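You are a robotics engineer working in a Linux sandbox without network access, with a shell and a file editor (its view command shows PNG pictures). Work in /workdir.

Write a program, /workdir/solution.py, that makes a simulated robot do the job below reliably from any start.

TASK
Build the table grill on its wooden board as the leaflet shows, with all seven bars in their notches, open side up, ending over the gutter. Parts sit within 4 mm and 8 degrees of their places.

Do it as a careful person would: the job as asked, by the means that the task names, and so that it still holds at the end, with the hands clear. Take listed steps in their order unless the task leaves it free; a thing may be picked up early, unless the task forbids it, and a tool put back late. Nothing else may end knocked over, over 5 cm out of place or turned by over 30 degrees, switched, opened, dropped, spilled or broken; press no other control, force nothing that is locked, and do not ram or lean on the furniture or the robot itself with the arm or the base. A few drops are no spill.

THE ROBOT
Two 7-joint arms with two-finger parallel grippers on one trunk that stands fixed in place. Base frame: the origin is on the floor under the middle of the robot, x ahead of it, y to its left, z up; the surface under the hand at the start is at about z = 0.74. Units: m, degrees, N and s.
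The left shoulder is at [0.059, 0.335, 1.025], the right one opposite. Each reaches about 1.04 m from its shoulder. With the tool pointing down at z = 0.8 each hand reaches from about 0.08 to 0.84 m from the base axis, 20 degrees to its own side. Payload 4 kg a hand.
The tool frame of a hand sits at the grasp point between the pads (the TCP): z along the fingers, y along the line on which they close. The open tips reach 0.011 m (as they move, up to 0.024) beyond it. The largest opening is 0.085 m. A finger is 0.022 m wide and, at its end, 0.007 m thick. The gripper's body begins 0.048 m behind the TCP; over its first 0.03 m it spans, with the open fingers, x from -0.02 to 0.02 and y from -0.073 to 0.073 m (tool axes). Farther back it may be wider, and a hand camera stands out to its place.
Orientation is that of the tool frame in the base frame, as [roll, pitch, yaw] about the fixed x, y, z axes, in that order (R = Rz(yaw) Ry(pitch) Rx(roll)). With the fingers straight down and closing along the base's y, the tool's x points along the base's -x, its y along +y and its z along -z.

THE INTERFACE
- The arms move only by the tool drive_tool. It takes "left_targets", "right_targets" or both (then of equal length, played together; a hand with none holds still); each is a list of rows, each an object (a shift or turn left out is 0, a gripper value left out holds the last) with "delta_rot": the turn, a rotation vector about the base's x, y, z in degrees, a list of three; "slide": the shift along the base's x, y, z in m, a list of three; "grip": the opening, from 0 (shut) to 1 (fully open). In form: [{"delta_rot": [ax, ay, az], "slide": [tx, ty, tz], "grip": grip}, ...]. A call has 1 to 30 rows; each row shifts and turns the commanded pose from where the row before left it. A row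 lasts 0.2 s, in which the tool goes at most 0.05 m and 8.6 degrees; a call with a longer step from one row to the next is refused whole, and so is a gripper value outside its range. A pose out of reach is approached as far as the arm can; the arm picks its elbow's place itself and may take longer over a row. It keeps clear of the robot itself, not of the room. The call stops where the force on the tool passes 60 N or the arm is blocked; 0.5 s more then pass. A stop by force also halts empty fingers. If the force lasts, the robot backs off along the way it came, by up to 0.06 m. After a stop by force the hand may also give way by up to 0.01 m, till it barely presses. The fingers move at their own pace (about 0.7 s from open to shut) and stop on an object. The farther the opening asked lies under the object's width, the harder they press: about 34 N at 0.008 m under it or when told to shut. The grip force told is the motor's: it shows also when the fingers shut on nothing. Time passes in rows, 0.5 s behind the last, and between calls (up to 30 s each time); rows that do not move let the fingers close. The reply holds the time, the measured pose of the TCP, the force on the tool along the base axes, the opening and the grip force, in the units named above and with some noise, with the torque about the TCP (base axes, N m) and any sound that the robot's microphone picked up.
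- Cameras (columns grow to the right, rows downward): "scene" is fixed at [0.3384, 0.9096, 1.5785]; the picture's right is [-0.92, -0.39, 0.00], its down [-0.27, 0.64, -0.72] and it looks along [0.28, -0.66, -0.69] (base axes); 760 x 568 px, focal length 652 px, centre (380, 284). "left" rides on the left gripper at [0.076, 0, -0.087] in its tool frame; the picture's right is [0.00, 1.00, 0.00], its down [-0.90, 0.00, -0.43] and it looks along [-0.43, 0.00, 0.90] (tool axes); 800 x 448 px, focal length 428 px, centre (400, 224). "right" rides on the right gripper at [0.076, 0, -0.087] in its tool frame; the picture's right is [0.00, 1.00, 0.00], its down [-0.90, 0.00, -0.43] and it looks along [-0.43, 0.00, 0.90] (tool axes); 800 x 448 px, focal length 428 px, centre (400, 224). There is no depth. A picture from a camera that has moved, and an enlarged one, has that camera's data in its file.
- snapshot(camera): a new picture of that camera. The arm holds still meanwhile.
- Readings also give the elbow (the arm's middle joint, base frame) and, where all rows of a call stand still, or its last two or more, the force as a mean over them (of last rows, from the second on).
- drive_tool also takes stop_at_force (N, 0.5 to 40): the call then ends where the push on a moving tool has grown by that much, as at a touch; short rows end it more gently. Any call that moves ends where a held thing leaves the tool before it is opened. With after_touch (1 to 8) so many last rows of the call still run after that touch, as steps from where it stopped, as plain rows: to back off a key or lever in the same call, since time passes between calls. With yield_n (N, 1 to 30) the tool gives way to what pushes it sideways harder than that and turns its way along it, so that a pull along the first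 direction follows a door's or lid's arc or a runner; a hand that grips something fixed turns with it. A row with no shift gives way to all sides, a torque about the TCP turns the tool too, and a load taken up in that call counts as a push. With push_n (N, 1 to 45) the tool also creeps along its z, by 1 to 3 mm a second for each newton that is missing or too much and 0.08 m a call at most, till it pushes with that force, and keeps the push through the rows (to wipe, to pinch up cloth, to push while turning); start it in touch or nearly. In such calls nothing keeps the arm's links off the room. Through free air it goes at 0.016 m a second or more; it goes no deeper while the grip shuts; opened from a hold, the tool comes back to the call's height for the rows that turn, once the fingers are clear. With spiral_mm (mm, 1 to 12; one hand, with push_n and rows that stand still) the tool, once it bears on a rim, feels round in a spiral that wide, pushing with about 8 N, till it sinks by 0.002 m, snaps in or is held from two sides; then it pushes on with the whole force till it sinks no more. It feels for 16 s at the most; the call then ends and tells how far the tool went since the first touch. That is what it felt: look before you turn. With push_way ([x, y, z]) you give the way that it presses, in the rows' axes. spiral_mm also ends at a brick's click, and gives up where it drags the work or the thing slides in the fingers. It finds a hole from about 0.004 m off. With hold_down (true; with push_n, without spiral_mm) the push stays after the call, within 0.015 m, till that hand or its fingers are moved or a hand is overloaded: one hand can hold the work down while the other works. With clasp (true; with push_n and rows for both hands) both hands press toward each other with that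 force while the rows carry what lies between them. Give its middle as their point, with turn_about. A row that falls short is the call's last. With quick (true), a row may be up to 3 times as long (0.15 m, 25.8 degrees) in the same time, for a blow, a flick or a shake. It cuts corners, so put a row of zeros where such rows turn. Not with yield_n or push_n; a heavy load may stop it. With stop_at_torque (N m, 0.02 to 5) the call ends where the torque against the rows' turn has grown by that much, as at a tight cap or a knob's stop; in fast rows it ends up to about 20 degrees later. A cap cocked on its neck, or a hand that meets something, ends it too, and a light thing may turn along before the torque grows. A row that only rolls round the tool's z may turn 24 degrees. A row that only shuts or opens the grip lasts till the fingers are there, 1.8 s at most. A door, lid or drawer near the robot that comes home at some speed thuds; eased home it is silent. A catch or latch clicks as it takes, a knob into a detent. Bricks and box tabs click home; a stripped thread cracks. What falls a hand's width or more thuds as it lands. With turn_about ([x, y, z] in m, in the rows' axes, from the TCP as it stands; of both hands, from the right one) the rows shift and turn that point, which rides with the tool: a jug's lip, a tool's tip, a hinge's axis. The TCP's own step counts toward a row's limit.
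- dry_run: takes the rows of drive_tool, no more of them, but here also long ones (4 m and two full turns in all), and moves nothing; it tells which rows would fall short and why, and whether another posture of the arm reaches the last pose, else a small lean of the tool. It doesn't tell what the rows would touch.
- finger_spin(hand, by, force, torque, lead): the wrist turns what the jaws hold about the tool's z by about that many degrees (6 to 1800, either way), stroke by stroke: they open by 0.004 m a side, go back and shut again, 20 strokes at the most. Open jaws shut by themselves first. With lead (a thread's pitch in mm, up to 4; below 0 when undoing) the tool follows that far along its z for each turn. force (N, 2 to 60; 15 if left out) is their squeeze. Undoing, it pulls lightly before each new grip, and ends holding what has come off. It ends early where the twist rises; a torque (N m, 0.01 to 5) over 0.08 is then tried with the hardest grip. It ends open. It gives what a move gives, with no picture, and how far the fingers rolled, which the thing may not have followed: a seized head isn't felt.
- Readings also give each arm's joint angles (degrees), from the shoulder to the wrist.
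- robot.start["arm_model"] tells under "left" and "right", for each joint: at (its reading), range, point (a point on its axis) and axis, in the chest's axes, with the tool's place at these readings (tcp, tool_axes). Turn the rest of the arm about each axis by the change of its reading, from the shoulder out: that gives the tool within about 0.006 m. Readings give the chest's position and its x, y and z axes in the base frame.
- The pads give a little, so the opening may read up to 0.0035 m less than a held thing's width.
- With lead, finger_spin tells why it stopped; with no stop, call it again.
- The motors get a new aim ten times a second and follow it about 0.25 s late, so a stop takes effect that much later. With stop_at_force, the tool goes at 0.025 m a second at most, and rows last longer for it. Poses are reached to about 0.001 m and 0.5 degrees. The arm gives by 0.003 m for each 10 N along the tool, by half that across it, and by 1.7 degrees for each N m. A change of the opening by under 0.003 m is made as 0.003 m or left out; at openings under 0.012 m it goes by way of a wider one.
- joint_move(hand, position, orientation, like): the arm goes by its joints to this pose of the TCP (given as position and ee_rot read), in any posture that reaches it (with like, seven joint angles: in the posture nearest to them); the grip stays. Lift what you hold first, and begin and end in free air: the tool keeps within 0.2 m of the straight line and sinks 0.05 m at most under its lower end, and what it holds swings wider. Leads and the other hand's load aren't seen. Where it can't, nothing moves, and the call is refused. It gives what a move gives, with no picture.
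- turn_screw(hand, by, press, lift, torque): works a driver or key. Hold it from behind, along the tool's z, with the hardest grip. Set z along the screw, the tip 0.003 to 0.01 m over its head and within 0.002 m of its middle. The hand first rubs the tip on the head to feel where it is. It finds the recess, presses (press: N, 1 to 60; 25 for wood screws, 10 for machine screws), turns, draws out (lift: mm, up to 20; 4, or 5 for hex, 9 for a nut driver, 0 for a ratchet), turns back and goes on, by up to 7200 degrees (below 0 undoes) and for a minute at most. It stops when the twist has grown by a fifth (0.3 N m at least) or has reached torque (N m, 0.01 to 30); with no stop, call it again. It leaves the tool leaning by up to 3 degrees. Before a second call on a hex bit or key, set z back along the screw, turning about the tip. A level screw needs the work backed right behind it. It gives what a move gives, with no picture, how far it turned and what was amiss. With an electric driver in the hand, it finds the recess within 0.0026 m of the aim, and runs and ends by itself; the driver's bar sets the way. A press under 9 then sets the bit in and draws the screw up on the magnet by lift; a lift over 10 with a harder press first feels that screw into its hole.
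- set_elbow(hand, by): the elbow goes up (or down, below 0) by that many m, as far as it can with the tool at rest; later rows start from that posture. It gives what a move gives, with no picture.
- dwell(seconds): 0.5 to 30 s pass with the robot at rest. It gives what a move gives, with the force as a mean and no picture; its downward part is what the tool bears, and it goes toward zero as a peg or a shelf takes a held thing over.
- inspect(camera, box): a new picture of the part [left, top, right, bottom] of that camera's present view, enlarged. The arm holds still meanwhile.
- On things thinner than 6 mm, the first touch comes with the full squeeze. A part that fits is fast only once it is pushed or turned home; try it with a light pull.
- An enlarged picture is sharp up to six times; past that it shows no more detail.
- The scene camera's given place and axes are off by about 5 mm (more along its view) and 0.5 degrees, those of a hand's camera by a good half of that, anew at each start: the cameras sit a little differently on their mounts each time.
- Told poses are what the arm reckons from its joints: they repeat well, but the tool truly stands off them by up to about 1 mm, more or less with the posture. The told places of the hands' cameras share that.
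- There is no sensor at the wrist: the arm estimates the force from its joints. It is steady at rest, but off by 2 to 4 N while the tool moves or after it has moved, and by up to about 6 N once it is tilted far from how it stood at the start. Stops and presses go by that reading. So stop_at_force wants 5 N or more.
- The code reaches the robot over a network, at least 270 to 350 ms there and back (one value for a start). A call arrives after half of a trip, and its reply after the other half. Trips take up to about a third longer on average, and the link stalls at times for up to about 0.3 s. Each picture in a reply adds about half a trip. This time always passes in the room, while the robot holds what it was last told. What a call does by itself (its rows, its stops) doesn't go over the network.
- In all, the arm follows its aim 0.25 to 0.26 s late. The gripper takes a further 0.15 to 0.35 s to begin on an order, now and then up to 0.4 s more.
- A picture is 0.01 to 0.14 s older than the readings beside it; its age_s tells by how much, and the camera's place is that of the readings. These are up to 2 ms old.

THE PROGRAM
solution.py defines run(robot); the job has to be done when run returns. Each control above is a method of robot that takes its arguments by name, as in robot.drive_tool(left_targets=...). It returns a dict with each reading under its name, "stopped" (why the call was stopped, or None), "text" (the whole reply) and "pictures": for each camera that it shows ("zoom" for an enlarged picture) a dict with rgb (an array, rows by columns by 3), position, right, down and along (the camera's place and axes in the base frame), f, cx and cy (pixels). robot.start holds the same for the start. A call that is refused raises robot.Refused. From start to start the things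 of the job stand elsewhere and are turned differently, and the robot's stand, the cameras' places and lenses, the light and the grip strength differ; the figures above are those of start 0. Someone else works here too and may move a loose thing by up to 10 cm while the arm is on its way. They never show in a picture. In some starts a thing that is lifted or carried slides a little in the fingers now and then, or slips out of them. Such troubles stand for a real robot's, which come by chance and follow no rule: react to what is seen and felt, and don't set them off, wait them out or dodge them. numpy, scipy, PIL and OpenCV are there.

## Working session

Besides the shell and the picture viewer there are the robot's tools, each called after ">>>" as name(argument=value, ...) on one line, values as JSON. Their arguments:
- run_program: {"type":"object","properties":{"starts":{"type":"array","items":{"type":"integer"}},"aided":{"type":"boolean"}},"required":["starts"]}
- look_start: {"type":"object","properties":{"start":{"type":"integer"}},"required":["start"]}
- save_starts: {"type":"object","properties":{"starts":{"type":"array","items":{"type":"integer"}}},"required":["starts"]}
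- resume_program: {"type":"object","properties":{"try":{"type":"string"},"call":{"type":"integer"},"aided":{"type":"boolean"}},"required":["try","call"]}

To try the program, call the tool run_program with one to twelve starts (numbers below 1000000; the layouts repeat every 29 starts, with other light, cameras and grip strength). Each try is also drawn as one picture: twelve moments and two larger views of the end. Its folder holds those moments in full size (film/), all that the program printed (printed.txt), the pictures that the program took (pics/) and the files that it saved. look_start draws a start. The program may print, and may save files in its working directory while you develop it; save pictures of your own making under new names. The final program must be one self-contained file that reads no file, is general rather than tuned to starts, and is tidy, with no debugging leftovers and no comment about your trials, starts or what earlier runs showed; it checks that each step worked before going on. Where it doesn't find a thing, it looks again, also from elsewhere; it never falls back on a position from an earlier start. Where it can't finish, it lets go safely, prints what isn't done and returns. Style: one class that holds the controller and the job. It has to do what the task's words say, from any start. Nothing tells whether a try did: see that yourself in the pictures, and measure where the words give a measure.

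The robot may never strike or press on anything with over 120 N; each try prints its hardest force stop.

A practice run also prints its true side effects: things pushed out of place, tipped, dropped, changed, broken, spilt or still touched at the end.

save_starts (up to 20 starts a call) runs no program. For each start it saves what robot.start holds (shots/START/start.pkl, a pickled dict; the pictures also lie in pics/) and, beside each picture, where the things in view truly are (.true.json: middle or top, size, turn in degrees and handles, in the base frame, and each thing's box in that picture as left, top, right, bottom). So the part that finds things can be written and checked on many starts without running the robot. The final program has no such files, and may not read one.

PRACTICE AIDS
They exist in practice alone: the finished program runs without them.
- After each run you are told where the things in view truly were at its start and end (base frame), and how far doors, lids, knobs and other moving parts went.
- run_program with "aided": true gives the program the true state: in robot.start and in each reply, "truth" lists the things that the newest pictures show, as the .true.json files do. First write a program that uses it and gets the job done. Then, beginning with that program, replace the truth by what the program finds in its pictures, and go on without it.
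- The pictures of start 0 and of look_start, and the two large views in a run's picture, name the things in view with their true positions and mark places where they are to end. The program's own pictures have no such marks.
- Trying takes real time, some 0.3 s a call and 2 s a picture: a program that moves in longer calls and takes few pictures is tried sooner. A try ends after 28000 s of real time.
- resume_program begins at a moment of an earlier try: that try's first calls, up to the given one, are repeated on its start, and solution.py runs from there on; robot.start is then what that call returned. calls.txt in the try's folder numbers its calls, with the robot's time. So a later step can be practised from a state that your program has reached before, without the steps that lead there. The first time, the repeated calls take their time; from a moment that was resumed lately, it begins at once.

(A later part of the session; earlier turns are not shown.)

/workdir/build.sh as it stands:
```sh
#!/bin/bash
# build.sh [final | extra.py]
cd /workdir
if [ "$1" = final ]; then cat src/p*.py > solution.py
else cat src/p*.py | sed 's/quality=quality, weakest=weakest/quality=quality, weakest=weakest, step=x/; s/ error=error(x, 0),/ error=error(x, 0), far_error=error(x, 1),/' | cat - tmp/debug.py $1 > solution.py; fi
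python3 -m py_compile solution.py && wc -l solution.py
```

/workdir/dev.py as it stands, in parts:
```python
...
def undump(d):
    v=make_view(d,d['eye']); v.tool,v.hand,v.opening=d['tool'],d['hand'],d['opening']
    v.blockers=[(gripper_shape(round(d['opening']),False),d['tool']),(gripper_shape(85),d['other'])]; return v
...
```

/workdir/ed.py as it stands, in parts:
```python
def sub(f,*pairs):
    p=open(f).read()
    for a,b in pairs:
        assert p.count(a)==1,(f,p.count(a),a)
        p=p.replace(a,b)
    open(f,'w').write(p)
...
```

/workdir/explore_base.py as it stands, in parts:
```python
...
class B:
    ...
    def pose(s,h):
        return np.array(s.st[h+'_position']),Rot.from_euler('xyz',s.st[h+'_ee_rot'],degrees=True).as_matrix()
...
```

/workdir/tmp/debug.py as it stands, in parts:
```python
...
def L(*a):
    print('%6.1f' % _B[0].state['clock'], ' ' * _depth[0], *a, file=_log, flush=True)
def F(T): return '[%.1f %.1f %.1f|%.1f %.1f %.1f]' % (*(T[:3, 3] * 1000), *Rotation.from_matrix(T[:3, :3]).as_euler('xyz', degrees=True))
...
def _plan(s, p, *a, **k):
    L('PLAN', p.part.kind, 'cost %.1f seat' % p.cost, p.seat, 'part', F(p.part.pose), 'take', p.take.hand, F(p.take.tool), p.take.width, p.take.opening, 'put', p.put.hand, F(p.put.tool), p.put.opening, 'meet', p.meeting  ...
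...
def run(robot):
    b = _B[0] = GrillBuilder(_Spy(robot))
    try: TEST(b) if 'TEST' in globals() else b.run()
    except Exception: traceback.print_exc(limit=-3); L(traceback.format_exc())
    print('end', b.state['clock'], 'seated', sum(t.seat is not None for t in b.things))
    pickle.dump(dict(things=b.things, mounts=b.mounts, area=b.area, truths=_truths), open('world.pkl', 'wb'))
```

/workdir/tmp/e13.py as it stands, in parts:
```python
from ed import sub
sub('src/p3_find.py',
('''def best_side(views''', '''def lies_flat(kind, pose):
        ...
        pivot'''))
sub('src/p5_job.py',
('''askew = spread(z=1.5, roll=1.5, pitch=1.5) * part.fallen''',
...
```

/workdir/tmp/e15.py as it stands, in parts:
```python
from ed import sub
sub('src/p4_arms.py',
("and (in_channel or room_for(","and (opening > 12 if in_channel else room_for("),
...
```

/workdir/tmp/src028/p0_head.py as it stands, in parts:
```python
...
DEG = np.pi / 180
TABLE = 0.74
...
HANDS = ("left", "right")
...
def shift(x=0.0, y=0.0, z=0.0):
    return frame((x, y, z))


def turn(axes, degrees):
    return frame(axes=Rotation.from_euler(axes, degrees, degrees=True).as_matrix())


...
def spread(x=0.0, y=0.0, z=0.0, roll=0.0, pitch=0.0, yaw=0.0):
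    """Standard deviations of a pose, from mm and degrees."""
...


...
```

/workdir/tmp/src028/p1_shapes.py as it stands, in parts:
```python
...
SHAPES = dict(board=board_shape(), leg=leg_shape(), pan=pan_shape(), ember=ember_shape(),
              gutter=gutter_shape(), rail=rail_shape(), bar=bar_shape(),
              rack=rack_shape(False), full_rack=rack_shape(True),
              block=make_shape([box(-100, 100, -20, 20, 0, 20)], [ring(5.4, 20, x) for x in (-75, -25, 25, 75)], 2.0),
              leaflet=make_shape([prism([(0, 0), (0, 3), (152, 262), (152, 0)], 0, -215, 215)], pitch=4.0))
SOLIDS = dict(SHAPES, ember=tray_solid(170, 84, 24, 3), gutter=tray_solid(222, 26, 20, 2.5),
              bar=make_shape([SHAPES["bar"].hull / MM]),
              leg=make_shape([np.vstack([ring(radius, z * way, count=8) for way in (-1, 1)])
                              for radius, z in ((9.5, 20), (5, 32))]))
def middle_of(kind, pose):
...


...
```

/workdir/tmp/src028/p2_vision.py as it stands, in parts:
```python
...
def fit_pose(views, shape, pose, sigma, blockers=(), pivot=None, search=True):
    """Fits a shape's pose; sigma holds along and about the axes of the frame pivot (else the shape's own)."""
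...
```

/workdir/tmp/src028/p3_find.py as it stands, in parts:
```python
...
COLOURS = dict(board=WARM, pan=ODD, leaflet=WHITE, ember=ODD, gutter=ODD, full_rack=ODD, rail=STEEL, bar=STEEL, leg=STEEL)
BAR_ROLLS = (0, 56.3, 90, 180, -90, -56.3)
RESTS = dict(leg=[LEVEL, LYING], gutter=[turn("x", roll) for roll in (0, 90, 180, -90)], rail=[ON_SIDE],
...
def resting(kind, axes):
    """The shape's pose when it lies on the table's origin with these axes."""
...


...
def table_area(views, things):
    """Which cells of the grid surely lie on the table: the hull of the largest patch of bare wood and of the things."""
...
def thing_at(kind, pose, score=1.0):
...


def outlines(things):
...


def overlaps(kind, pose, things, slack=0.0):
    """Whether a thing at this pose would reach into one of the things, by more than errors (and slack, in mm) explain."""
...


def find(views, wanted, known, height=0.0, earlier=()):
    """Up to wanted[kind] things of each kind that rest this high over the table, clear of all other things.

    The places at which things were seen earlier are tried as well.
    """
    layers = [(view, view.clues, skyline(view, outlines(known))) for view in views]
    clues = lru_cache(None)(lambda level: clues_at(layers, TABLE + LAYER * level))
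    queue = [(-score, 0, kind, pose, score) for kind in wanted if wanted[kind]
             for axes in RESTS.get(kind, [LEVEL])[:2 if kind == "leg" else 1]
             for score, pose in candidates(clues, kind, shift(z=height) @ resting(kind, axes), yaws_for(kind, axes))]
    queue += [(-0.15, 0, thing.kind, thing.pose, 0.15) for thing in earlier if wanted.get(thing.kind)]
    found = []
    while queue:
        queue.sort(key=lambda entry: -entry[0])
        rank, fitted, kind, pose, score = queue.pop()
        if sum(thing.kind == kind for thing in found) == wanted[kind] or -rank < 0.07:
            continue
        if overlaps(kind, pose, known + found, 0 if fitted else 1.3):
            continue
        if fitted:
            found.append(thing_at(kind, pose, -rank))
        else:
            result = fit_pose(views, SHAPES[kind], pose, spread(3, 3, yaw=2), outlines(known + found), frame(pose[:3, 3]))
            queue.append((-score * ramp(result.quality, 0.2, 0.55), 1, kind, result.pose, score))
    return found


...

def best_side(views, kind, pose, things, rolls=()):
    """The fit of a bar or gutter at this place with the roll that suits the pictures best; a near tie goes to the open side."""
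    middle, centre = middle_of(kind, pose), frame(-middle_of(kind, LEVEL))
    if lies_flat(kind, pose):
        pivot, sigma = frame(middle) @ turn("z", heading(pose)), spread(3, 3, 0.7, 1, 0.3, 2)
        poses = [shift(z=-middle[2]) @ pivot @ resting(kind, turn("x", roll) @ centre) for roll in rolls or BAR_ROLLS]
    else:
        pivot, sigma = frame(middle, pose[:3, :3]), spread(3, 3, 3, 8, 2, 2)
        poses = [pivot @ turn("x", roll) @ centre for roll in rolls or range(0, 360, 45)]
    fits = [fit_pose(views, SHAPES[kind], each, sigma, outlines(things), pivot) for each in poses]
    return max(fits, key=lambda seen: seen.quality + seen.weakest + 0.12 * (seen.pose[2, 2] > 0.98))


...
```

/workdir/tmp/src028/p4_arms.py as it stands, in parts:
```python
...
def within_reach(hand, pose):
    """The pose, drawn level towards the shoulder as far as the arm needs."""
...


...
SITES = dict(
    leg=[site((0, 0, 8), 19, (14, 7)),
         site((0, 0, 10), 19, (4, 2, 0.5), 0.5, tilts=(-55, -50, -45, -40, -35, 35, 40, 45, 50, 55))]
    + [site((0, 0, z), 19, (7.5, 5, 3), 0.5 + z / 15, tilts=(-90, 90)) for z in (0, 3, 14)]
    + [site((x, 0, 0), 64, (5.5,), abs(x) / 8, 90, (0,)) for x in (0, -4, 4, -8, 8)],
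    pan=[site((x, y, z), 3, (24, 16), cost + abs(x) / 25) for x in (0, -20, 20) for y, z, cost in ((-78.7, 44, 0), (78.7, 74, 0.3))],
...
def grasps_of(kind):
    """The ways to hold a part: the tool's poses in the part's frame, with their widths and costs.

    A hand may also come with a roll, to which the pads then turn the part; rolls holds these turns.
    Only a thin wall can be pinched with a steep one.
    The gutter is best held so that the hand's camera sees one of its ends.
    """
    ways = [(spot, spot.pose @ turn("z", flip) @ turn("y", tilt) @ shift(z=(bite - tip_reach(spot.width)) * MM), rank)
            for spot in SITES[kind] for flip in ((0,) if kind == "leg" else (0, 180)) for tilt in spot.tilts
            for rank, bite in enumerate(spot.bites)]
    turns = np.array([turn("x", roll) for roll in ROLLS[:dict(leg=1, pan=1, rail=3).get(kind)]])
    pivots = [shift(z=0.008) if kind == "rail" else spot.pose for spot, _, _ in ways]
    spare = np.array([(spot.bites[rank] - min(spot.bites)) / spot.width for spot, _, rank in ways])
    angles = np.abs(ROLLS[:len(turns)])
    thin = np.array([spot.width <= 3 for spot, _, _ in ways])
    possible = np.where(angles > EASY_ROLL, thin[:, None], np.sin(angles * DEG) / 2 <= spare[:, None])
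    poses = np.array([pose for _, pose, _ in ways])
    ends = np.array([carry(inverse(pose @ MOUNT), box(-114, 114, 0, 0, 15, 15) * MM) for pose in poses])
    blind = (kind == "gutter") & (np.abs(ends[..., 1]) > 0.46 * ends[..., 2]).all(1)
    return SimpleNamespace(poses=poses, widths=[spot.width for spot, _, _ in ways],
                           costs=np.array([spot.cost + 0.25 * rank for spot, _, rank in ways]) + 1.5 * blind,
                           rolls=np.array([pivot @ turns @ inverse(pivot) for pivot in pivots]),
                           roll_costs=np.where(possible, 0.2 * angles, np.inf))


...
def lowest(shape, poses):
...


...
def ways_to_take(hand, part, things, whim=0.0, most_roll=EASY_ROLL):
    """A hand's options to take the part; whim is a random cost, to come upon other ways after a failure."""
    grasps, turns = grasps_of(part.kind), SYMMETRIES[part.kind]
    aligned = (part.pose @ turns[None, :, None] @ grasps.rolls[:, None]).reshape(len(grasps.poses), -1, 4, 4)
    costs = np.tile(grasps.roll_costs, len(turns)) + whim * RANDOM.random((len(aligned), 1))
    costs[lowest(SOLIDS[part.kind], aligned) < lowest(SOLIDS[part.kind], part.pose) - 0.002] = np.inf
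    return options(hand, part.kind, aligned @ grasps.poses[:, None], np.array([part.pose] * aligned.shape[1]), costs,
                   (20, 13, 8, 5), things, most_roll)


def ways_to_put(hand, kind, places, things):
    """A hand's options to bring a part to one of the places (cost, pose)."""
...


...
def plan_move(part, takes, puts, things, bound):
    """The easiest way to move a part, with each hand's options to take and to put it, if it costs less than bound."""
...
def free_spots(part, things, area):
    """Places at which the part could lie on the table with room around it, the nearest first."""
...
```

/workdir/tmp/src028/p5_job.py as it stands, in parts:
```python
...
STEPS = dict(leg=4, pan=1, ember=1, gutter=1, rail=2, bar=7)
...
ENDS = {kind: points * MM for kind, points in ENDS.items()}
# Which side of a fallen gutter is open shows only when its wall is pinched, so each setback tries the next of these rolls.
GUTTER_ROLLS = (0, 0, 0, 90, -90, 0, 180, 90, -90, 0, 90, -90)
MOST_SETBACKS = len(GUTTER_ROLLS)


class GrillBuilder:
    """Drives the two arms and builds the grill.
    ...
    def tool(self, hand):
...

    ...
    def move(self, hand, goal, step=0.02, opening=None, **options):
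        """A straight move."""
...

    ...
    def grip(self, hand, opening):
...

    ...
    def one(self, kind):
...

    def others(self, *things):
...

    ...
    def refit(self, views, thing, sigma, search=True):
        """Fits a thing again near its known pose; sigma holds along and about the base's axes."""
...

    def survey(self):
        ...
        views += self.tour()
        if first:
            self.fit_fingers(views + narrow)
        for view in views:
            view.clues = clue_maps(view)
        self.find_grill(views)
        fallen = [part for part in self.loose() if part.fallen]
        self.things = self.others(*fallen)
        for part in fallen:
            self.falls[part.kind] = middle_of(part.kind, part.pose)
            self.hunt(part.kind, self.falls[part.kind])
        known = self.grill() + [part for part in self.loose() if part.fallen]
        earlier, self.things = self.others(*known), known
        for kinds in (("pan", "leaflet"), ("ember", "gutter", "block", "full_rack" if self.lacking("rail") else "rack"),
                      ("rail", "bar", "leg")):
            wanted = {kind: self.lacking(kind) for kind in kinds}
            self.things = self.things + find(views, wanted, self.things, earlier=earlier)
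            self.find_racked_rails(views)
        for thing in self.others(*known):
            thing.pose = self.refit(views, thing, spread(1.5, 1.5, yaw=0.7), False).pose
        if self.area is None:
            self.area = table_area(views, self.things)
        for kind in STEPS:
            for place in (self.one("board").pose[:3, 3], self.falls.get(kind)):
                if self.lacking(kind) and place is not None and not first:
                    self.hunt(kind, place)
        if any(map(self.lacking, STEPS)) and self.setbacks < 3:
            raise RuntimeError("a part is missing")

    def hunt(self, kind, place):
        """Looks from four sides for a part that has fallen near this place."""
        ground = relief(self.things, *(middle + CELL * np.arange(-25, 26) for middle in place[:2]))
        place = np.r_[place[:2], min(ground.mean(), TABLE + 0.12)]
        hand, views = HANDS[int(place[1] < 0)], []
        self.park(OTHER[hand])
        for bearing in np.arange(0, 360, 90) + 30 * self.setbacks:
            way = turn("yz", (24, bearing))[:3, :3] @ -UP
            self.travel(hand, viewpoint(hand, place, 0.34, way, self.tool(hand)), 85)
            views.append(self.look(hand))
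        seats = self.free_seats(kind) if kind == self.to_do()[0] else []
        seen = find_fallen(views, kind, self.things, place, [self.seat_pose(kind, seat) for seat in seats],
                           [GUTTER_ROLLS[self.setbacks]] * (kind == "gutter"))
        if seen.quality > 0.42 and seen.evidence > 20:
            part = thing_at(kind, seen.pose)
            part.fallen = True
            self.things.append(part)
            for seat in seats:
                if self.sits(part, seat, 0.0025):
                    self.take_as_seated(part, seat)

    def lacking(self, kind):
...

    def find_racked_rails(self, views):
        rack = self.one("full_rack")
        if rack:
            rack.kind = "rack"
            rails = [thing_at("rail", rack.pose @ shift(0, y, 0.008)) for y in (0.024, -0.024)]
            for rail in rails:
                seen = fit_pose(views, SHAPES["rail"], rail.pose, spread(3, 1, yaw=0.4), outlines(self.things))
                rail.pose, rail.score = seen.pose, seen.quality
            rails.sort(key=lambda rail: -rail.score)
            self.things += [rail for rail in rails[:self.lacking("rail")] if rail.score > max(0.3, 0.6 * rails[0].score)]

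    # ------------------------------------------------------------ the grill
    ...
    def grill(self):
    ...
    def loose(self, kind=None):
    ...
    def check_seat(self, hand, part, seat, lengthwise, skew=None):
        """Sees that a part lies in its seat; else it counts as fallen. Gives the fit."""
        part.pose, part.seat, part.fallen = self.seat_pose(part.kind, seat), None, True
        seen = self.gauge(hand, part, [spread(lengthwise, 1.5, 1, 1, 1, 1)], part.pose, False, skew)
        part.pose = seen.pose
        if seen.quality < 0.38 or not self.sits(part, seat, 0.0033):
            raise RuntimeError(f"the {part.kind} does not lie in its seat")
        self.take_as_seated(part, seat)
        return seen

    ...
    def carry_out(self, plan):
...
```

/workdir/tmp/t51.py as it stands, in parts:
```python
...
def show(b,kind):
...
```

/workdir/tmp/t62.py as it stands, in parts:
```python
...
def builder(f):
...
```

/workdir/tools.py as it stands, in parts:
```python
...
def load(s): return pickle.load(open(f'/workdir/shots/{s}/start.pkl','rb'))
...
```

```bash
cd /workdir && cat > tmp/e14.py <<'E'
from ed import sub
sub('src/p3_find.py',
('''        if overlaps(kind, pose, known + found, 0 if fitted else 1.3):''',
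 '''        if overlaps(kind, pose, [thing for thing in known + found if kind in SITES or not thing.fallen], 0 if fitted else 1.3):'''),
('''    The places at which things were seen earlier are tried as well.
''','''    The places at which things were seen earlier are tried as well. A fallen part may lie on a stand.
'''),
('''def best_side(views, kind, pose, things, rolls=()):
    """The fit of a bar or gutter at this place with the roll that suits the pictures best; a near tie goes to the open side."""
''','''def best_side(views, kind, pose, things, rolls=()):
    """The fit of a bar or gutter at this place with the roll that suits the pictures best; a near tie goes to the open side."""
    def worth(seen):
        up = seen.pose[2, 2]
        return seen.quality + seen.weakest + (0.12 * (up > 0.98) if kind == "bar" else 0.21 * abs(up) + 0.04 * up)

'''),
('''    fits = [fit_pose(views, SHAPES[kind], each, sigma, outlines(things), pivot) for each in poses]
    return max(fits, key=lambda seen: seen.quality + seen.weakest + 0.12 * (seen.pose[2, 2] > 0.98))
''','''    return max((fit_pose(views, SHAPES[kind], each, sigma, outlines(things), pivot) for each in poses), key=worth)
'''))
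sub('src/p5_job.py',
('''# Which side of a fallen gutter is open shows only when its wall is pinched, so each setback tries the next of these rolls.
GUTTER_ROLLS = (0, 0, 0, 90, -90, 0, 180, 90, -90, 0, 90, -90)
MOST_SETBACKS = len(GUTTER_ROLLS)
''','''# Which side of a fallen gutter is open shows for sure only when its wall is pinched, so each setback allows other rolls.
GUTTER_ROLLS = 2 * [(0, 180, 90, -90), (0, 180, 90, -90), (0, 90), (0, -90), (180, 90), (0, -90)]
MOST_SETBACKS = len(GUTTER_ROLLS)
DOUBTFUL = 0.2
'''),
('''        for part in fallen:
            self.falls[part.kind] = middle_of(part.kind, part.pose)
            self.hunt(part.kind, self.falls[part.kind])
        known = self.grill() + [part for part in self.loose() if part.fallen]
        earlier, self.things = self.others(*known), known
        for kinds in (("pan", "leaflet"), ("ember", "gutter", "block", "full_rack" if self.lacking("rail") else "rack"),
                      ("rail", "bar", "leg")):
            wanted = {kind: self.lacking(kind) for kind in kinds}
            self.things = self.things + find(views, wanted, self.things, earlier=earlier)
            self.find_racked_rails(views)
        for thing in self.others(*known):
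            thing.pose = self.refit(views, thing, spread(1.5, 1.5, yaw=0.7), False).pose
        if self.area is None:
            self.area = table_area(views, self.things)
        for kind in STEPS:
            for place in (self.one("board").pose[:3, 3], self.falls.get(kind)):
                if self.lacking(kind) and place is not None and not first:
                    self.hunt(kind, place)
        if any(map(self.lacking, STEPS)) and self.setbacks < 3:
            raise RuntimeError("a part is missing")

    def hunt(self, kind, place):
        """Looks from four sides for a part that has fallen near this place."""
''','''        for part in fallen:
            if part.score > DOUBTFUL:
                self.falls[part.kind] = middle_of(part.kind, part.pose)
            self.hunt(part.kind, middle_of(part.kind, part.pose))
        self.find_loose(views)
        if self.area is None:
            self.area = table_area(views, self.things)
        for kind in () if first else STEPS:
            for place in (self.falls.get(kind), self.one("board").pose[:3, 3]):
                if place is not None and (self.lacking(kind) or any(part.score <= DOUBTFUL for part in self.loose(kind))):
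                    self.hunt(kind, place)
        if any(map(self.lacking, STEPS)) and self.setbacks < 3:
            raise RuntimeError("a part is missing")

    def find_loose(self, views):
        """Finds the things that rest on the table, the large ones first. A stand that does not show stays where it was."""
        def add(*kinds):
            self.things = self.things + find(views, {kind: self.lacking(kind) for kind in kinds}, self.things, earlier=earlier)

        known = self.grill() + [part for part in self.loose() if part.fallen]
        earlier, self.things = self.others(*known), known
        add("pan", "leaflet")
        add("ember", "gutter", "block", "full_rack" if self.lacking("rail") else "rack")
        if self.one("full_rack"):
            self.one("full_rack").kind = "rack"
        self.things += [thing for thing in earlier if thing.kind not in STEPS and self.lacking(thing.kind)]
        if self.one("rack"):
            self.find_racked_rails(views, self.one("rack"))
        add("rail", "bar", "leg")
        for thing in self.others(*known):
            thing.pose = self.refit(views, thing, spread(1.5, 1.5, yaw=0.7), False).pose

    def hunt(self, kind, place):
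        """Looks from four sides for a part that has fallen near this place. It may replace a doubtful find."""
'''),
('''                           [GUTTER_ROLLS[self.setbacks]] * (kind == "gutter"))
        if seen.quality > 0.42 and seen.evidence > 20:
            part = thing_at(kind, seen.pose)
''','''                           GUTTER_ROLLS[self.setbacks] if kind == "gutter" else ())
        if seen.quality > 0.42 and seen.weakest > 0.2 and seen.evidence > 20:
            if not self.lacking(kind):
                self.things = self.others(min(self.loose(kind), key=lambda part: part.score))
            part = thing_at(kind, seen.pose)
'''),
('''    def find_racked_rails(self, views):
        rack = self.one("full_rack")
        if rack:
            rack.kind = "rack"
            rails = [thing_at("rail", rack.pose @ shift(0, y, 0.008)) for y in (0.024, -0.024)]
            for rail in rails:
                seen = fit_pose(views, SHAPES["rail"], rail.pose, spread(3, 1, yaw=0.4), outlines(self.things))
                rail.pose, rail.score = seen.pose, seen.quality
            rails.sort(key=lambda rail: -rail.score)
            self.things += [rail for rail in rails[:self.lacking("rail")] if rail.score > max(0.3, 0.6 * rails[0].score)]
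''','''    def find_racked_rails(self, views, rack):
        rails = [thing_at("rail", rack.pose @ shift(0, y, 0.008)) for y in (0.024, -0.024)]
        for rail in rails:
            seen = fit_pose(views, SHAPES["rail"], rail.pose, spread(3, 1, yaw=0.4), outlines(self.things))
            rail.pose, rail.score = seen.pose, seen.quality
        rails.sort(key=lambda rail: -rail.score)
        self.things += [rail for rail in rails[:self.lacking("rail")] if rail.score > max(0.3, 0.6 * rails[0].score)]
'''),
('''        part.pose = seen.pose
        if part.kind == "bar" and self.falls''','''        part.pose, part.score = seen.pose, seen.quality
        if part.kind == "bar" and self.falls'''))
sub('src/p4_arms.py',
('''dict(leg=1, pan=1, rail=3).get(kind)]])
    pivots = [shift(z=0.008) if kind == "rail" else spot.pose for spot, _, _ in ways]
''','''dict(leg=1, pan=1, rail=7).get(kind)]])
    racked = np.array([kind == "rail" and spot.width < 5 for spot, _, _ in ways])
    pivots = [shift(z=0.008) if in_rack else spot.pose for in_rack, (spot, _, _) in zip(racked, ways)]
'''),
('''np.sin(angles * DEG) / 2 <= spare[:, None])
''','''np.sin(angles * DEG) / 2 <= spare[:, None])
    possible[racked, 3:] = False
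'''),
('''    Only a thin wall can be pinched with a steep one.
''','''    Only a thin wall can be pinched with a steep one, and a rail in its rack has room for a slight one.
'''),
('''    costs[lowest(SOLIDS[part.kind], aligned) < lowest(SOLIDS[part.kind], part.pose) - 0.002] = np.inf
''','''    dip = lowest(SOLIDS[part.kind], part.pose) - lowest(SOLIDS[part.kind], aligned)
    costs[dip > (0.006 if part.kind == "rail" else 0.002)] = np.inf
'''))
E
PYTHONPATH=. python3 tmp/e14.py && grep -n "SITES\b" src/p*.py | head -3 && cat > tmp/t67.py <<'E'
from t62 import *
from t51 import show
for dx in (0,.02,.04,.06,.08,.1):
    b=builder('runs/028_start92/c0769.pkl'); b.one('rack').pose=shift(.7625+dx,-.288,TABLE)@turn('z',95); part=b.loose('rail')[0]; part.pose=shift(dx)@part.pose
    print(dx,end=' '); show(b,'rail')
E
./py tmp/t67.py
```

```text
src/p3_find.py:175:        if overlaps(kind, pose, [thing for thing in known + found if kind in SITES or not thing.fallen], 0 if fitted else 1.3):
src/p4_arms.py:102:SITES = dict(
src/p4_arms.py:119:SYMMETRIES = {kind: np.array([LEVEL, turn("z", 180)]) for kind in SITES}
0 cost 5.4 seat 1 right [772.0 -269.8 781.1 | 173.06 0.15 92.10] w 35 55 roll 7 put left [577.4 42.5 834.0 | 0.00 0.00 94.51] 0.3s
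0.02 cost 5.7 seat 1 right [792.0 -269.8 781.1 | 173.06 0.15 92.10] w 35 55 roll 7 put left [577.4 42.5 834.0 | 0.00 0.00 -85.49] 0.1s
0.04 cost 8.0 seat 1 right [812.3 -302.8 777.0 | 168.06 0.15 92.10] w 35 55 roll 12 put left [577.4 42.5 834.0 | 0.00 0.00 -85.49] 3.3s
0.06 cost 8.4 seat 1 right [832.3 -302.8 777.0 | 168.06 0.15 92.10] w 35 55 roll 12 put left [577.4 42.5 834.0 | 0.00 0.00 -85.49] 3.2s
0.08 cost 13.5 seat 1 right [852.2 -335.9 776.8 | 163.06 0.15 92.10] w 35 55 roll 17 put left [577.4 42.5 834.0 | 0.00 0.00 94.51] 4.0s
0.1 no rail can be found and reached 4.1s
```

```bash
cd /workdir && cat > tmp/e15.py <<'E'
from ed import sub
sub('src/p3_find.py',
('''if kind in SITES or not thing.fallen], 0''','''if not (thing.fallen and kind in STANDS)], 0'''),
('''BAR_ROLLS = (''','''STANDS = ("leaflet", "block", "rack", "full_rack")
BAR_ROLLS = ('''))
sub('src/p5_job.py',('''if thing.kind not in STEPS and self.lacking''','''if thing.kind in STANDS and self.lacking'''))
E
PYTHONPATH=. python3 tmp/e15.py; cat > tmp/t68.py <<'E'
from dev import *
full,empty=[],[]
for d in sorted(glob.glob('runs/02[2-8]_start*')):
    fs=sorted(glob.glob(d+'/s[0-9]*.pkl'))
    if not fs: continue
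    rack=[t for t in pickle.load(open(fs[0],'rb'))['things'] if t.kind=='rack']
    if not rack: continue
    for f in fs[:1]+fs[1:][-3:]:
        S=SimpleNamespace(**pickle.load(open(f,'rb'))); views=[undump(v) for v in S.views]
        others=[t for t in S.things if t.kind!='rack' and (t.kind!='rail' or t.fallen or t.seat is not None)]+rack
        for y in (.024,-.024):
            P=rack[0].pose@shift(0,y,.008); r=fit_pose(views,SHAPES['rail'],P,spread(3,1,yaw=.4),outlines(others))
            there=any(t.kind=='rail' and np.linalg.norm((t.pose-P)[:3,3])<.012 and t.pose[2,2]>.9 for t in S.things)
            (full if there else empty).append((round(r.quality,2),round(r.weakest,2),f[5:-4]))
for n,a in (('full',full),('empty',empty)):
    print(n,len(a),np.percentile([x[0] for x in a],[0,5,50,95,100]),np.percentile([x[1] for x in a],[0,5,50,95,100])); print((sorted(a) if n=='full' else sorted(a)[::-1])[:6])
E
timeout 560 ./py tmp/t68.py | sed 's/np.float64//g'
```

```text
full 145 [0.2   0.462 0.58  0.688 0.72 ] [0.12  0.16  0.33  0.488 0.54 ]
[((0.2), (0.12), '028_start63/s12'), ((0.39), (0.24), '023_start99/s09'), ((0.42), (0.24), '024_start16/s01'), ((0.42), (0.26), '023_start99/s01'), ((0.42), (0.36), '023_start99/s10'), ((0.43), (0.29), '024_start15/s03')]
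empty 59 [0.03  0.059 0.11  0.221 0.24 ] [0.03 0.03 0.07 0.1  0.2 ]
[((0.24), (0.06), '022_start93/s03'), ((0.24), (0.05), '024_start16/s02'), ((0.23), (0.08), '023_start91/s03'), ((0.22), (0.14), '028_start63/s13'), ((0.2), (0.2), '023_start88/s08'), ((0.19), (0.08), '023_start88/s08')]
```

```bash
cd /workdir && cat > tmp/drops4.py <<'E'
import os; _rng = np.random.default_rng(int(time.time() * 1000) % 100000 + os.getpid())
_done = set(); _choose = GrillBuilder.choose
def _to(b, part, roll):
    things = b.others(part); there = thing_at(part.kind, shift(*part.pose[:2, 3]) @ resting(part.kind, turn('x', roll)))
    takes = [ways_to_take(h, part, things) for h in HANDS]; best = None
    for spot in itertools.islice(free_spots(there, things, b.area), 6):
        best = plan_move(part, takes, [ways_to_put(h, part.kind, [(0, spot)], things) for h in HANDS], things, best.cost if best else 20) or best
    if not best: return print('no flip plan')
    best.seat = None; b.cpu = 0; _plan(b, best); b.carry_out(best); part.fallen = True; L('TEST FLIP', roll); print('%.0f' % b.state['clock'], 'FLIP', roll); raise RuntimeError('test')
def _choose2(b, kind):
    if kind == 'gutter' and kind not in _done:
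        _done.add(kind); _to(b, b.one('gutter'), _rng.choice([90, -90, 90, -90, 180]))
    if kind == 'bar': raise SystemExit
    return _choose(b, kind)
_place = GrillBuilder.place
def _place2(b, plan):
    key = (plan.part.kind, plan.seat)
    if key[0] == 'rail' and key not in _done:
        _done.add(key); h = b.hold.hand
        b.move(h, within_reach(h, shift(*_rng.normal(size=2) * .006, _rng.random() * .04 + .01) @ b.tool(h)))
        L('TEST DROP rail', F(b.tool(h) @ b.hold.held)); print('%.0f' % b.state['clock'], 'DROP rail'); b.grip(h, 9); b.grip(h, 18); b.grip(h, 0)
    return _place(b, plan)
GrillBuilder.place = _place2; GrillBuilder.choose = _choose2
def TEST(b):
    with suppress(SystemExit): b.run()
E
./build.sh tmp/drops4.py; grep -n "rolls" tmp/debug.py | cut -c1-160
```

```text
1990 solution.py
97:def find_fallen(views, kind, things, around, guesses, rolls):
98:    t = time.process_time(); r = _find_fallen(views, kind, things, around, guesses, rolls); _n[0] += 1
```

>>> run_program(starts=[44,15,60,63,92,99], aided=true)

```text
start 44: the program ran to its end; ended at 941 s after 403 calls; force stops 0; side effects: none; picture: runs/029_start44/film.png
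truly, at the start (base frame, m): wooden grill board middle [0.615, 0.15, 0.752], turned -90.0 degrees; steel grill leg middle [0.593, 0.39, 0.772], turned -152.0 degrees; steel grill leg middle [0.496, 0.149, 0.757], turned 65.0 degrees; steel grill leg middle [0.483, 0.377, 0.772], turned -159.0 degrees; steel grill leg middle [0.51, -0.136, 0.772], turned 42.0 degrees; black fire pan middle [0.719, 0.48, 0.78], turned -90.0 degrees; brown ember pan middle [0.482, 0.505, 0.752], turned -91.0 degrees; brass grease gutter middle [0.771, 0.202, 0.75], turned -87.0 degrees; notched rail middle [0.674, -0.178, 0.765], turned -93.0 degrees; notched rail middle [0.722, -0.181, 0.765], turned -93.0 degrees; steel channel bar middle [0.508, -0.211, 0.748], turned 85.0 degrees; steel channel bar middle [0.547, -0.077, 0.748], turned -88.0 degrees; steel channel bar middle [0.87, -0.116, 0.748], turned 169.0 degrees; steel channel bar middle [0.433, -0.084, 0.748], turned -1.0 degrees; steel channel bar middle [0.631, -0.385, 0.748], turned 97.0 degrees; steel channel bar middle [0.547, -0.254, 0.748], turned -92.0 degrees
truly, at the end (base frame, m): wooden grill board middle [0.615, 0.15, 0.752], turned -90.0 degrees; steel grill leg middle [0.675, 0.255, 0.784], turned 103.0 degrees; steel grill leg middle [0.555, 0.045, 0.784], turned 60.0 degrees; steel grill leg middle [0.555, 0.255, 0.784], turned -129.0 degrees; steel grill leg middle [0.675, 0.045, 0.784], turned -15.0 degrees; black fire pan middle [0.599, 0.151, 0.844], turned -90.0 degrees; brown ember pan middle [0.614, 0.15, 0.819], turned 90.0 degrees; brass grease gutter middle [0.52, 0.151, 0.841], turned 90.0 degrees; notched rail middle [0.663, 0.151, 0.851], turned -90.0 degrees; notched rail middle [0.567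, 0.15, 0.851], turned -90.0 degrees; steel channel bar middle [0.508, -0.211, 0.748], turned 85.0 degrees; steel channel bar middle [0.547, -0.077, 0.748], turned -88.0 degrees; steel channel bar middle [0.87, -0.116, 0.748], turned 169.0 degrees; steel channel bar middle [0.433, -0.084, 0.748], turned -1.0 degrees; steel channel bar middle [0.631, -0.385, 0.748], turned 97.0 degrees; steel channel bar middle [0.547, -0.254, 0.748], turned -92.0 degrees
190 TROUBLE pick the leg is not where it was
no flip plan
502 DROP rail
506 TROUBLE drive the fingers are empty
625 TROUBLE pick the rail is not where it was
687 DROP rail
692 TROUBLE drive the fingers are empty
804 TROUBLE pick the rail is not where it was
end 939.1 seated 9

start 15: the program ran to its end; ended at 745 s after 353 calls; force stops 0; side effects: none; picture: runs/029_start15/film.png
truly, at the start (base frame, m): wooden grill board middle [0.615, 0.15, 0.752], turned -90.0 degrees; steel grill leg middle [0.593, 0.39, 0.772], turned -152.0 degrees; steel grill leg middle [0.496, 0.149, 0.757], turned 65.0 degrees; steel grill leg middle [0.483, 0.377, 0.772], turned -159.0 degrees; steel grill leg middle [0.51, -0.136, 0.772], turned 42.0 degrees; black fire pan middle [0.719, 0.48, 0.78], turned -90.0 degrees; brown ember pan middle [0.482, 0.505, 0.752], turned -91.0 degrees; brass grease gutter middle [0.771, 0.202, 0.75], turned -87.0 degrees; notched rail middle [0.674, -0.178, 0.765], turned -93.0 degrees; notched rail middle [0.722, -0.181, 0.765], turned -93.0 degrees; steel channel bar middle [0.508, -0.211, 0.748], turned 85.0 degrees; steel channel bar middle [0.547, -0.077, 0.748], turned -88.0 degrees; steel channel bar middle [0.87, -0.116, 0.748], turned 169.0 degrees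; steel channel bar middle [0.433, -0.084, 0.748], turned -1.0 degrees; steel channel bar middle [0.631, -0.385, 0.748], turned 97.0 degrees; steel channel bar middle [0.547, -0.254, 0.748], turned -92.0 degrees
truly, at the end (base frame, m): wooden grill board middle [0.615, 0.15, 0.752], turned -90.0 degrees; steel grill leg middle [0.555, 0.255, 0.784], turned 133.0 degrees; steel grill leg middle [0.675, 0.255, 0.784], turned -35.0 degrees; steel grill leg middle [0.555, 0.045, 0.784], turned -129.0 degrees; black fire pan middle [0.6, 0.151, 0.844], turned -90.0 degrees; brown ember pan middle [0.616, 0.151, 0.819], turned 90.0 degrees; brass grease gutter middle [0.521, 0.149, 0.841], turned 90.0 degrees; notched rail middle [0.568, 0.15, 0.851], turned -90.0 degrees; notched rail middle [0.664, 0.151, 0.851], turned -90.0 degrees; steel channel bar middle [0.508, -0.211, 0.748], turned 85.0 degrees; steel channel bar middle [0.547, -0.077, 0.748], turned -88.0 degrees; steel channel bar middle [0.87, -0.116, 0.748], turned 169.0 degrees; steel channel bar middle [0.433, -0.084, 0.748], turned -1.0 degrees; steel channel bar middle [0.631, -0.385, 0.748], turned 97.0 degrees; steel channel bar middle [0.547, -0.254, 0.748], turned -92.0 degrees; steel channel bar middle [0.53, -0.306, 0.748], turned -85.0 degrees
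21 TROUBLE survey a part is missing
no flip plan
460 DROP rail
464 TROUBLE drive the fingers are empty
572 TROUBLE pick the rail is not where it was
648 DROP rail
653 TROUBLE drive the fingers are empty
end 743.8 seated 9

start 60: the program ran to its end; ended at 1039 s after 468 calls; force stops 0; side effects: none; picture: runs/029_start60/film.png
truly, at the start (base frame, m): wooden grill board middle [0.59, -0.013, 0.752], turned -89.0 degrees; steel grill leg middle [0.425, -0.094, 0.772], turned 2.0 degrees; steel grill leg middle [0.65, -0.211, 0.772], turned 77.0 degrees; steel grill leg middle [0.461, -0.13, 0.772], turned 48.0 degrees; steel grill leg middle [0.413, -0.205, 0.772], turned -27.0 degrees; black fire pan middle [0.672, 0.393, 0.78], turned 90.0 degrees; brown ember pan middle [0.481, 0.423, 0.752], turned -87.0 degrees; brass grease gutter middle [0.737, -0.013, 0.75], turned -88.0 degrees; notched rail middle [0.709, -0.345, 0.765], turned -83.0 degrees; notched rail middle [0.757, -0.339, 0.765], turned -83.0 degrees; steel channel bar middle [0.534, -0.175, 0.748], turned -89.0 degrees; steel channel bar middle [0.53, -0.225, 0.748], turned -91.0 degrees; steel channel bar middle [0.517, -0.267, 0.748], turned -94.0 degrees; steel channel bar middle [0.51, -0.314, 0.748], turned -90.0 degrees; steel channel bar middle [0.522, -0.36, 0.748], turned -89.0 degrees; steel channel bar middle [0.536, -0.412, 0.748], turned -85.0 degrees
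truly, at the end (base frame, m): wooden grill board middle [0.59, -0.013, 0.752], turned -89.0 degrees; steel grill leg middle [0.531, -0.118, 0.784], turned 17.0 degrees; steel grill leg middle [0.651, -0.117, 0.784], turned 168.0 degrees; steel grill leg middle [0.649, 0.092, 0.784], turned -12.0 degrees; steel grill leg middle [0.529, 0.091, 0.784], turned -86.0 degrees; black fire pan middle [0.573, -0.013, 0.844], turned -89.0 degrees; brown ember pan middle [0.59, -0.014, 0.819], turned 90.0 degrees; brass grease gutter middle [0.495, -0.014, 0.841], turned 90.0 degrees; notched rail middle [0.637, -0.012, 0.851], turned -89.0 degrees; notched rail middle [0.542, -0.013, 0.851], turned 91.0 degrees; steel channel bar middle [0.642, -0.259, 0.748], turned 0.0 degrees; steel channel bar middle [0.53, -0.225, 0.748], turned -91.0 degrees; steel channel bar middle [0.517, -0.267, 0.748], turned -94.0 degrees; steel channel bar middle [0.51, -0.314, 0.748], turned -90.0 degrees; steel channel bar middle [0.522, -0.36, 0.748], turned -89.0 degrees; steel channel bar middle [0.536, -0.412, 0.748], turned -85.0 degrees
448 FLIP 90
608 DROP rail
613 TROUBLE drive the fingers are empty
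686 TROUBLE pick the rail is not where it was
758 TROUBLE pick the rail is not where it was
904 DROP rail
909 TROUBLE drive the fingers are empty
end 1038.0 seated 9

start 63: the program ran to its end; ended at 1307 s after 560 calls; force stops 0; side effects: none; picture: runs/029_start63/film.png
truly, at the start (base frame, m): wooden grill board middle [0.625, 0.047, 0.752], turned -85.0 degrees; steel grill leg middle [0.423, 0.064, 0.772], turned -11.0 degrees; steel grill leg middle [0.503, 0.107, 0.749], turned -143.0 degrees; steel grill leg middle [0.649, -0.139, 0.772], turned -27.0 degrees; steel grill leg middle [0.645, 0.249, 0.772], turned 82.0 degrees; black fire pan middle [0.715, 0.446, 0.78], turned 122.0 degrees; brown ember pan middle [0.465, 0.345, 0.752], turned -91.0 degrees; brass grease gutter middle [0.798, 0.065, 0.75], turned -73.0 degrees; notched rail middle [0.74, -0.29, 0.765], turned -85.0 degrees; notched rail middle [0.788, -0.286, 0.765], turned -85.0 degrees; steel channel bar middle [0.521, -0.141, 0.748], turned -94.0 degrees; steel channel bar middle [0.623, -0.497, 0.748], turned -117.0 degrees; steel channel bar middle [0.555, -0.188, 0.748], turned -89.0 degrees; steel channel bar middle [0.606, -0.245, 0.748], turned 90.0 degrees; steel channel bar middle [0.596, -0.306, 0.748], turned -86.0 degrees; steel channel bar middle [0.52, -0.348, 0.748], turned -92.0 degrees
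truly, at the end (base frame, m): wooden grill board middle [0.625, 0.047, 0.752], turned -85.0 degrees; steel grill leg middle [0.574, -0.063, 0.784], turned -66.0 degrees; steel grill leg middle [0.557, 0.147, 0.784], turned -92.0 degrees; steel grill leg middle [0.693, -0.053, 0.784], turned -37.0 degrees; steel grill leg middle [0.676, 0.156, 0.784], turned 116.0 degrees; black fire pan middle [0.61, 0.046, 0.844], turned -86.0 degrees; brown ember pan middle [0.625, 0.047, 0.819], turned 95.0 degrees; brass grease gutter middle [0.531, 0.041, 0.841], turned 95.0 degrees; notched rail middle [0.674, 0.051, 0.851], turned -86.0 degrees; notched rail middle [0.578, 0.043, 0.851], turned -86.0 degrees; steel channel bar middle [0.521, -0.141, 0.748], turned -94.0 degrees; steel channel bar middle [0.623, -0.497, 0.748], turned -117.0 degrees; steel channel bar middle [0.555, -0.188, 0.748], turned -89.0 degrees; steel channel bar middle [0.606, -0.245, 0.748], turned 90.0 degrees; steel channel bar middle [0.596, -0.306, 0.748], turned -86.0 degrees; steel channel bar middle [0.52, -0.348, 0.748], turned -92.0 degrees
solution.py:1916: UserWarning: Gimbal lock detected. Setting third angle to zero since it is not possible to uniquely determine all angles.
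  if after: after(self, r, *a, **k)
solution.py:1396: UserWarning: Gimbal lock detected. Setting third angle to zero since it is not possible to uniquely determine all angles.
  return fit_pose(views, SHAPES[thing.kind], thing.pose, sigma, outlines(self.others(thing)),
211 TROUBLE drive the fingers are empty
283 TROUBLE drive the fingers are empty
594 FLIP -90
744 TROUBLE drive the fingers are empty
818 TROUBLE pick the rail is not where it was
901 TROUBLE choose no rail can be found and reached
1064 DROP rail
1069 TROUBLE drive the fingers are empty
1152 TROUBLE survey a part is missing
end 1305.4 seated 9

start 92: the program ran to its end; ended at 879 s after 422 calls; force stops 0; side effects: none; picture: runs/029_start92/film.png
truly, at the start (base frame, m): wooden grill board middle [0.625, 0.047, 0.752], turned -85.0 degrees; steel grill leg middle [0.423, 0.064, 0.772], turned -11.0 degrees; steel grill leg middle [0.503, 0.107, 0.749], turned -143.0 degrees; steel grill leg middle [0.649, -0.139, 0.772], turned -27.0 degrees; steel grill leg middle [0.645, 0.249, 0.772], turned 82.0 degrees; black fire pan middle [0.715, 0.446, 0.78], turned 122.0 degrees; brown ember pan middle [0.465, 0.345, 0.752], turned -91.0 degrees; brass grease gutter middle [0.798, 0.065, 0.75], turned -73.0 degrees; notched rail middle [0.74, -0.29, 0.765], turned -85.0 degrees; notched rail middle [0.788, -0.286, 0.765], turned -85.0 degrees; steel channel bar middle [0.521, -0.141, 0.748], turned -94.0 degrees; steel channel bar middle [0.623, -0.497, 0.748], turned -117.0 degrees; steel channel bar middle [0.555, -0.188, 0.748], turned -89.0 degrees; steel channel bar middle [0.606, -0.245, 0.748], turned 90.0 degrees; steel channel bar middle [0.596, -0.306, 0.748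], turned -86.0 degrees; steel channel bar middle [0.52, -0.348, 0.748], turned -92.0 degrees
truly, at the end (base frame, m): wooden grill board middle [0.625, 0.047, 0.752], turned -85.0 degrees; steel grill leg middle [0.574, -0.063, 0.784], turned -66.0 degrees; steel grill leg middle [0.557, 0.147, 0.784], turned -134.0 degrees; steel grill leg middle [0.694, -0.053, 0.784], turned -37.0 degrees; steel grill leg middle [0.676, 0.157, 0.784], turned 117.0 degrees; black fire pan middle [0.61, 0.045, 0.844], turned -85.0 degrees; brown ember pan middle [0.626, 0.046, 0.819], turned 95.0 degrees; brass grease gutter middle [0.532, 0.041, 0.841], turned 95.0 degrees; notched rail middle [0.675, 0.05, 0.851], turned -85.0 degrees; notched rail middle [0.579, 0.042, 0.851], turned -85.0 degrees; steel channel bar middle [0.521, -0.141, 0.748], turned -94.0 degrees; steel channel bar middle [0.623, -0.497, 0.748], turned -117.0 degrees; steel channel bar middle [0.555, -0.188, 0.748], turned -89.0 degrees; steel channel bar middle [0.606, -0.245, 0.748], turned 90.0 degrees; steel channel bar middle [0.596, -0.306, 0.748], turned -86.0 degrees; steel channel bar middle [0.52, -0.348, 0.748], turned -92.0 degrees
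solution.py:1916: UserWarning: Gimbal lock detected. Setting third angle to zero since it is not possible to uniquely determine all angles.
  if after: after(self, r, *a, **k)
solution.py:1396: UserWarning: Gimbal lock detected. Setting third angle to zero since it is not possible to uniquely determine all angles.
  return fit_pose(views, SHAPES[thing.kind], thing.pose, sigma, outlines(self.others(thing)),
392 FLIP 90
555 DROP rail
559 TROUBLE drive the fingers are empty
623 TROUBLE pick the rail is not where it was
784 DROP rail
789 TROUBLE drive the fingers are empty
end 877.4 seated 9

start 99: the program ran to its end; ended at 987 s after 430 calls; force stops 0; side effects: none; picture: runs/029_start99/film.png
truly, at the start (base frame, m): wooden grill board middle [0.591, 0.144, 0.752], turned -89.0 degrees; steel grill leg middle [0.41, 0.094, 0.772], turned -15.0 degrees; steel grill leg middle [0.414, 0.054, 0.772], turned -96.0 degrees; steel grill leg middle [0.636, 0.36, 0.772], turned 92.0 degrees; steel grill leg middle [0.458, 0.292, 0.772], turned -84.0 degrees; black fire pan middle [0.734, 0.527, 0.78], turned -26.0 degrees; brown ember pan middle [0.485, 0.424, 0.752], turned -109.0 degrees; brass grease gutter middle [0.781, 0.076, 0.75], turned -110.0 degrees; notched rail middle [0.75, -0.183, 0.765], turned -86.0 degrees; notched rail middle [0.797, -0.18, 0.765], turned -86.0 degrees; steel channel bar middle [0.513, -0.025, 0.748], turned -84.0 degrees; steel channel bar middle [0.532, -0.067, 0.748], turned -89.0 degrees; steel channel bar middle [0.533, -0.111, 0.748], turned -96.0 degrees; steel channel bar middle [0.412, -0.177, 0.748], turned -4.0 degrees; steel channel bar middle [0.528, -0.213, 0.748], turned -83.0 degrees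; steel channel bar middle [0.689, -0.16, 0.748], turned -10.0 degrees
truly, at the end (base frame, m): wooden grill board middle [0.591, 0.144, 0.752], turned -89.0 degrees; steel grill leg middle [0.533, 0.038, 0.784], turned -74.0 degrees; steel grill leg middle [0.652, 0.04, 0.784], turned -65.0 degrees; steel grill leg middle [0.65, 0.25, 0.784], turned 98.0 degrees; steel grill leg middle [0.53, 0.248, 0.784], turned -53.0 degrees; black fire pan middle [0.576, 0.143, 0.844], turned -89.0 degrees; brown ember pan middle [0.593, 0.143, 0.819], turned 91.0 degrees; brass grease gutter middle [0.498, 0.144, 0.841], turned -89.0 degrees; notched rail middle [0.64, 0.144, 0.851], turned -89.0 degrees; notched rail middle [0.545, 0.143, 0.851], turned 91.0 degrees; steel channel bar middle [0.513, -0.025, 0.748], turned -84.0 degrees; steel channel bar middle [0.532, -0.067, 0.748], turned -89.0 degrees; steel channel bar middle [0.533, -0.111, 0.748], turned -96.0 degrees; steel channel bar middle [0.412, -0.177, 0.748], turned -4.0 degrees; steel channel bar middle [0.528, -0.213, 0.748], turned -83.0 degrees; steel channel bar middle [0.689, -0.16, 0.748], turned -10.0 degrees
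378 FLIP -90
481 TROUBLE check_hold the gutter is not between the fingers
656 DROP rail
660 TROUBLE drive the fingers are empty
795 DROP rail
800 TROUBLE drive the fingers are empty
end 984.9 seated 9
```

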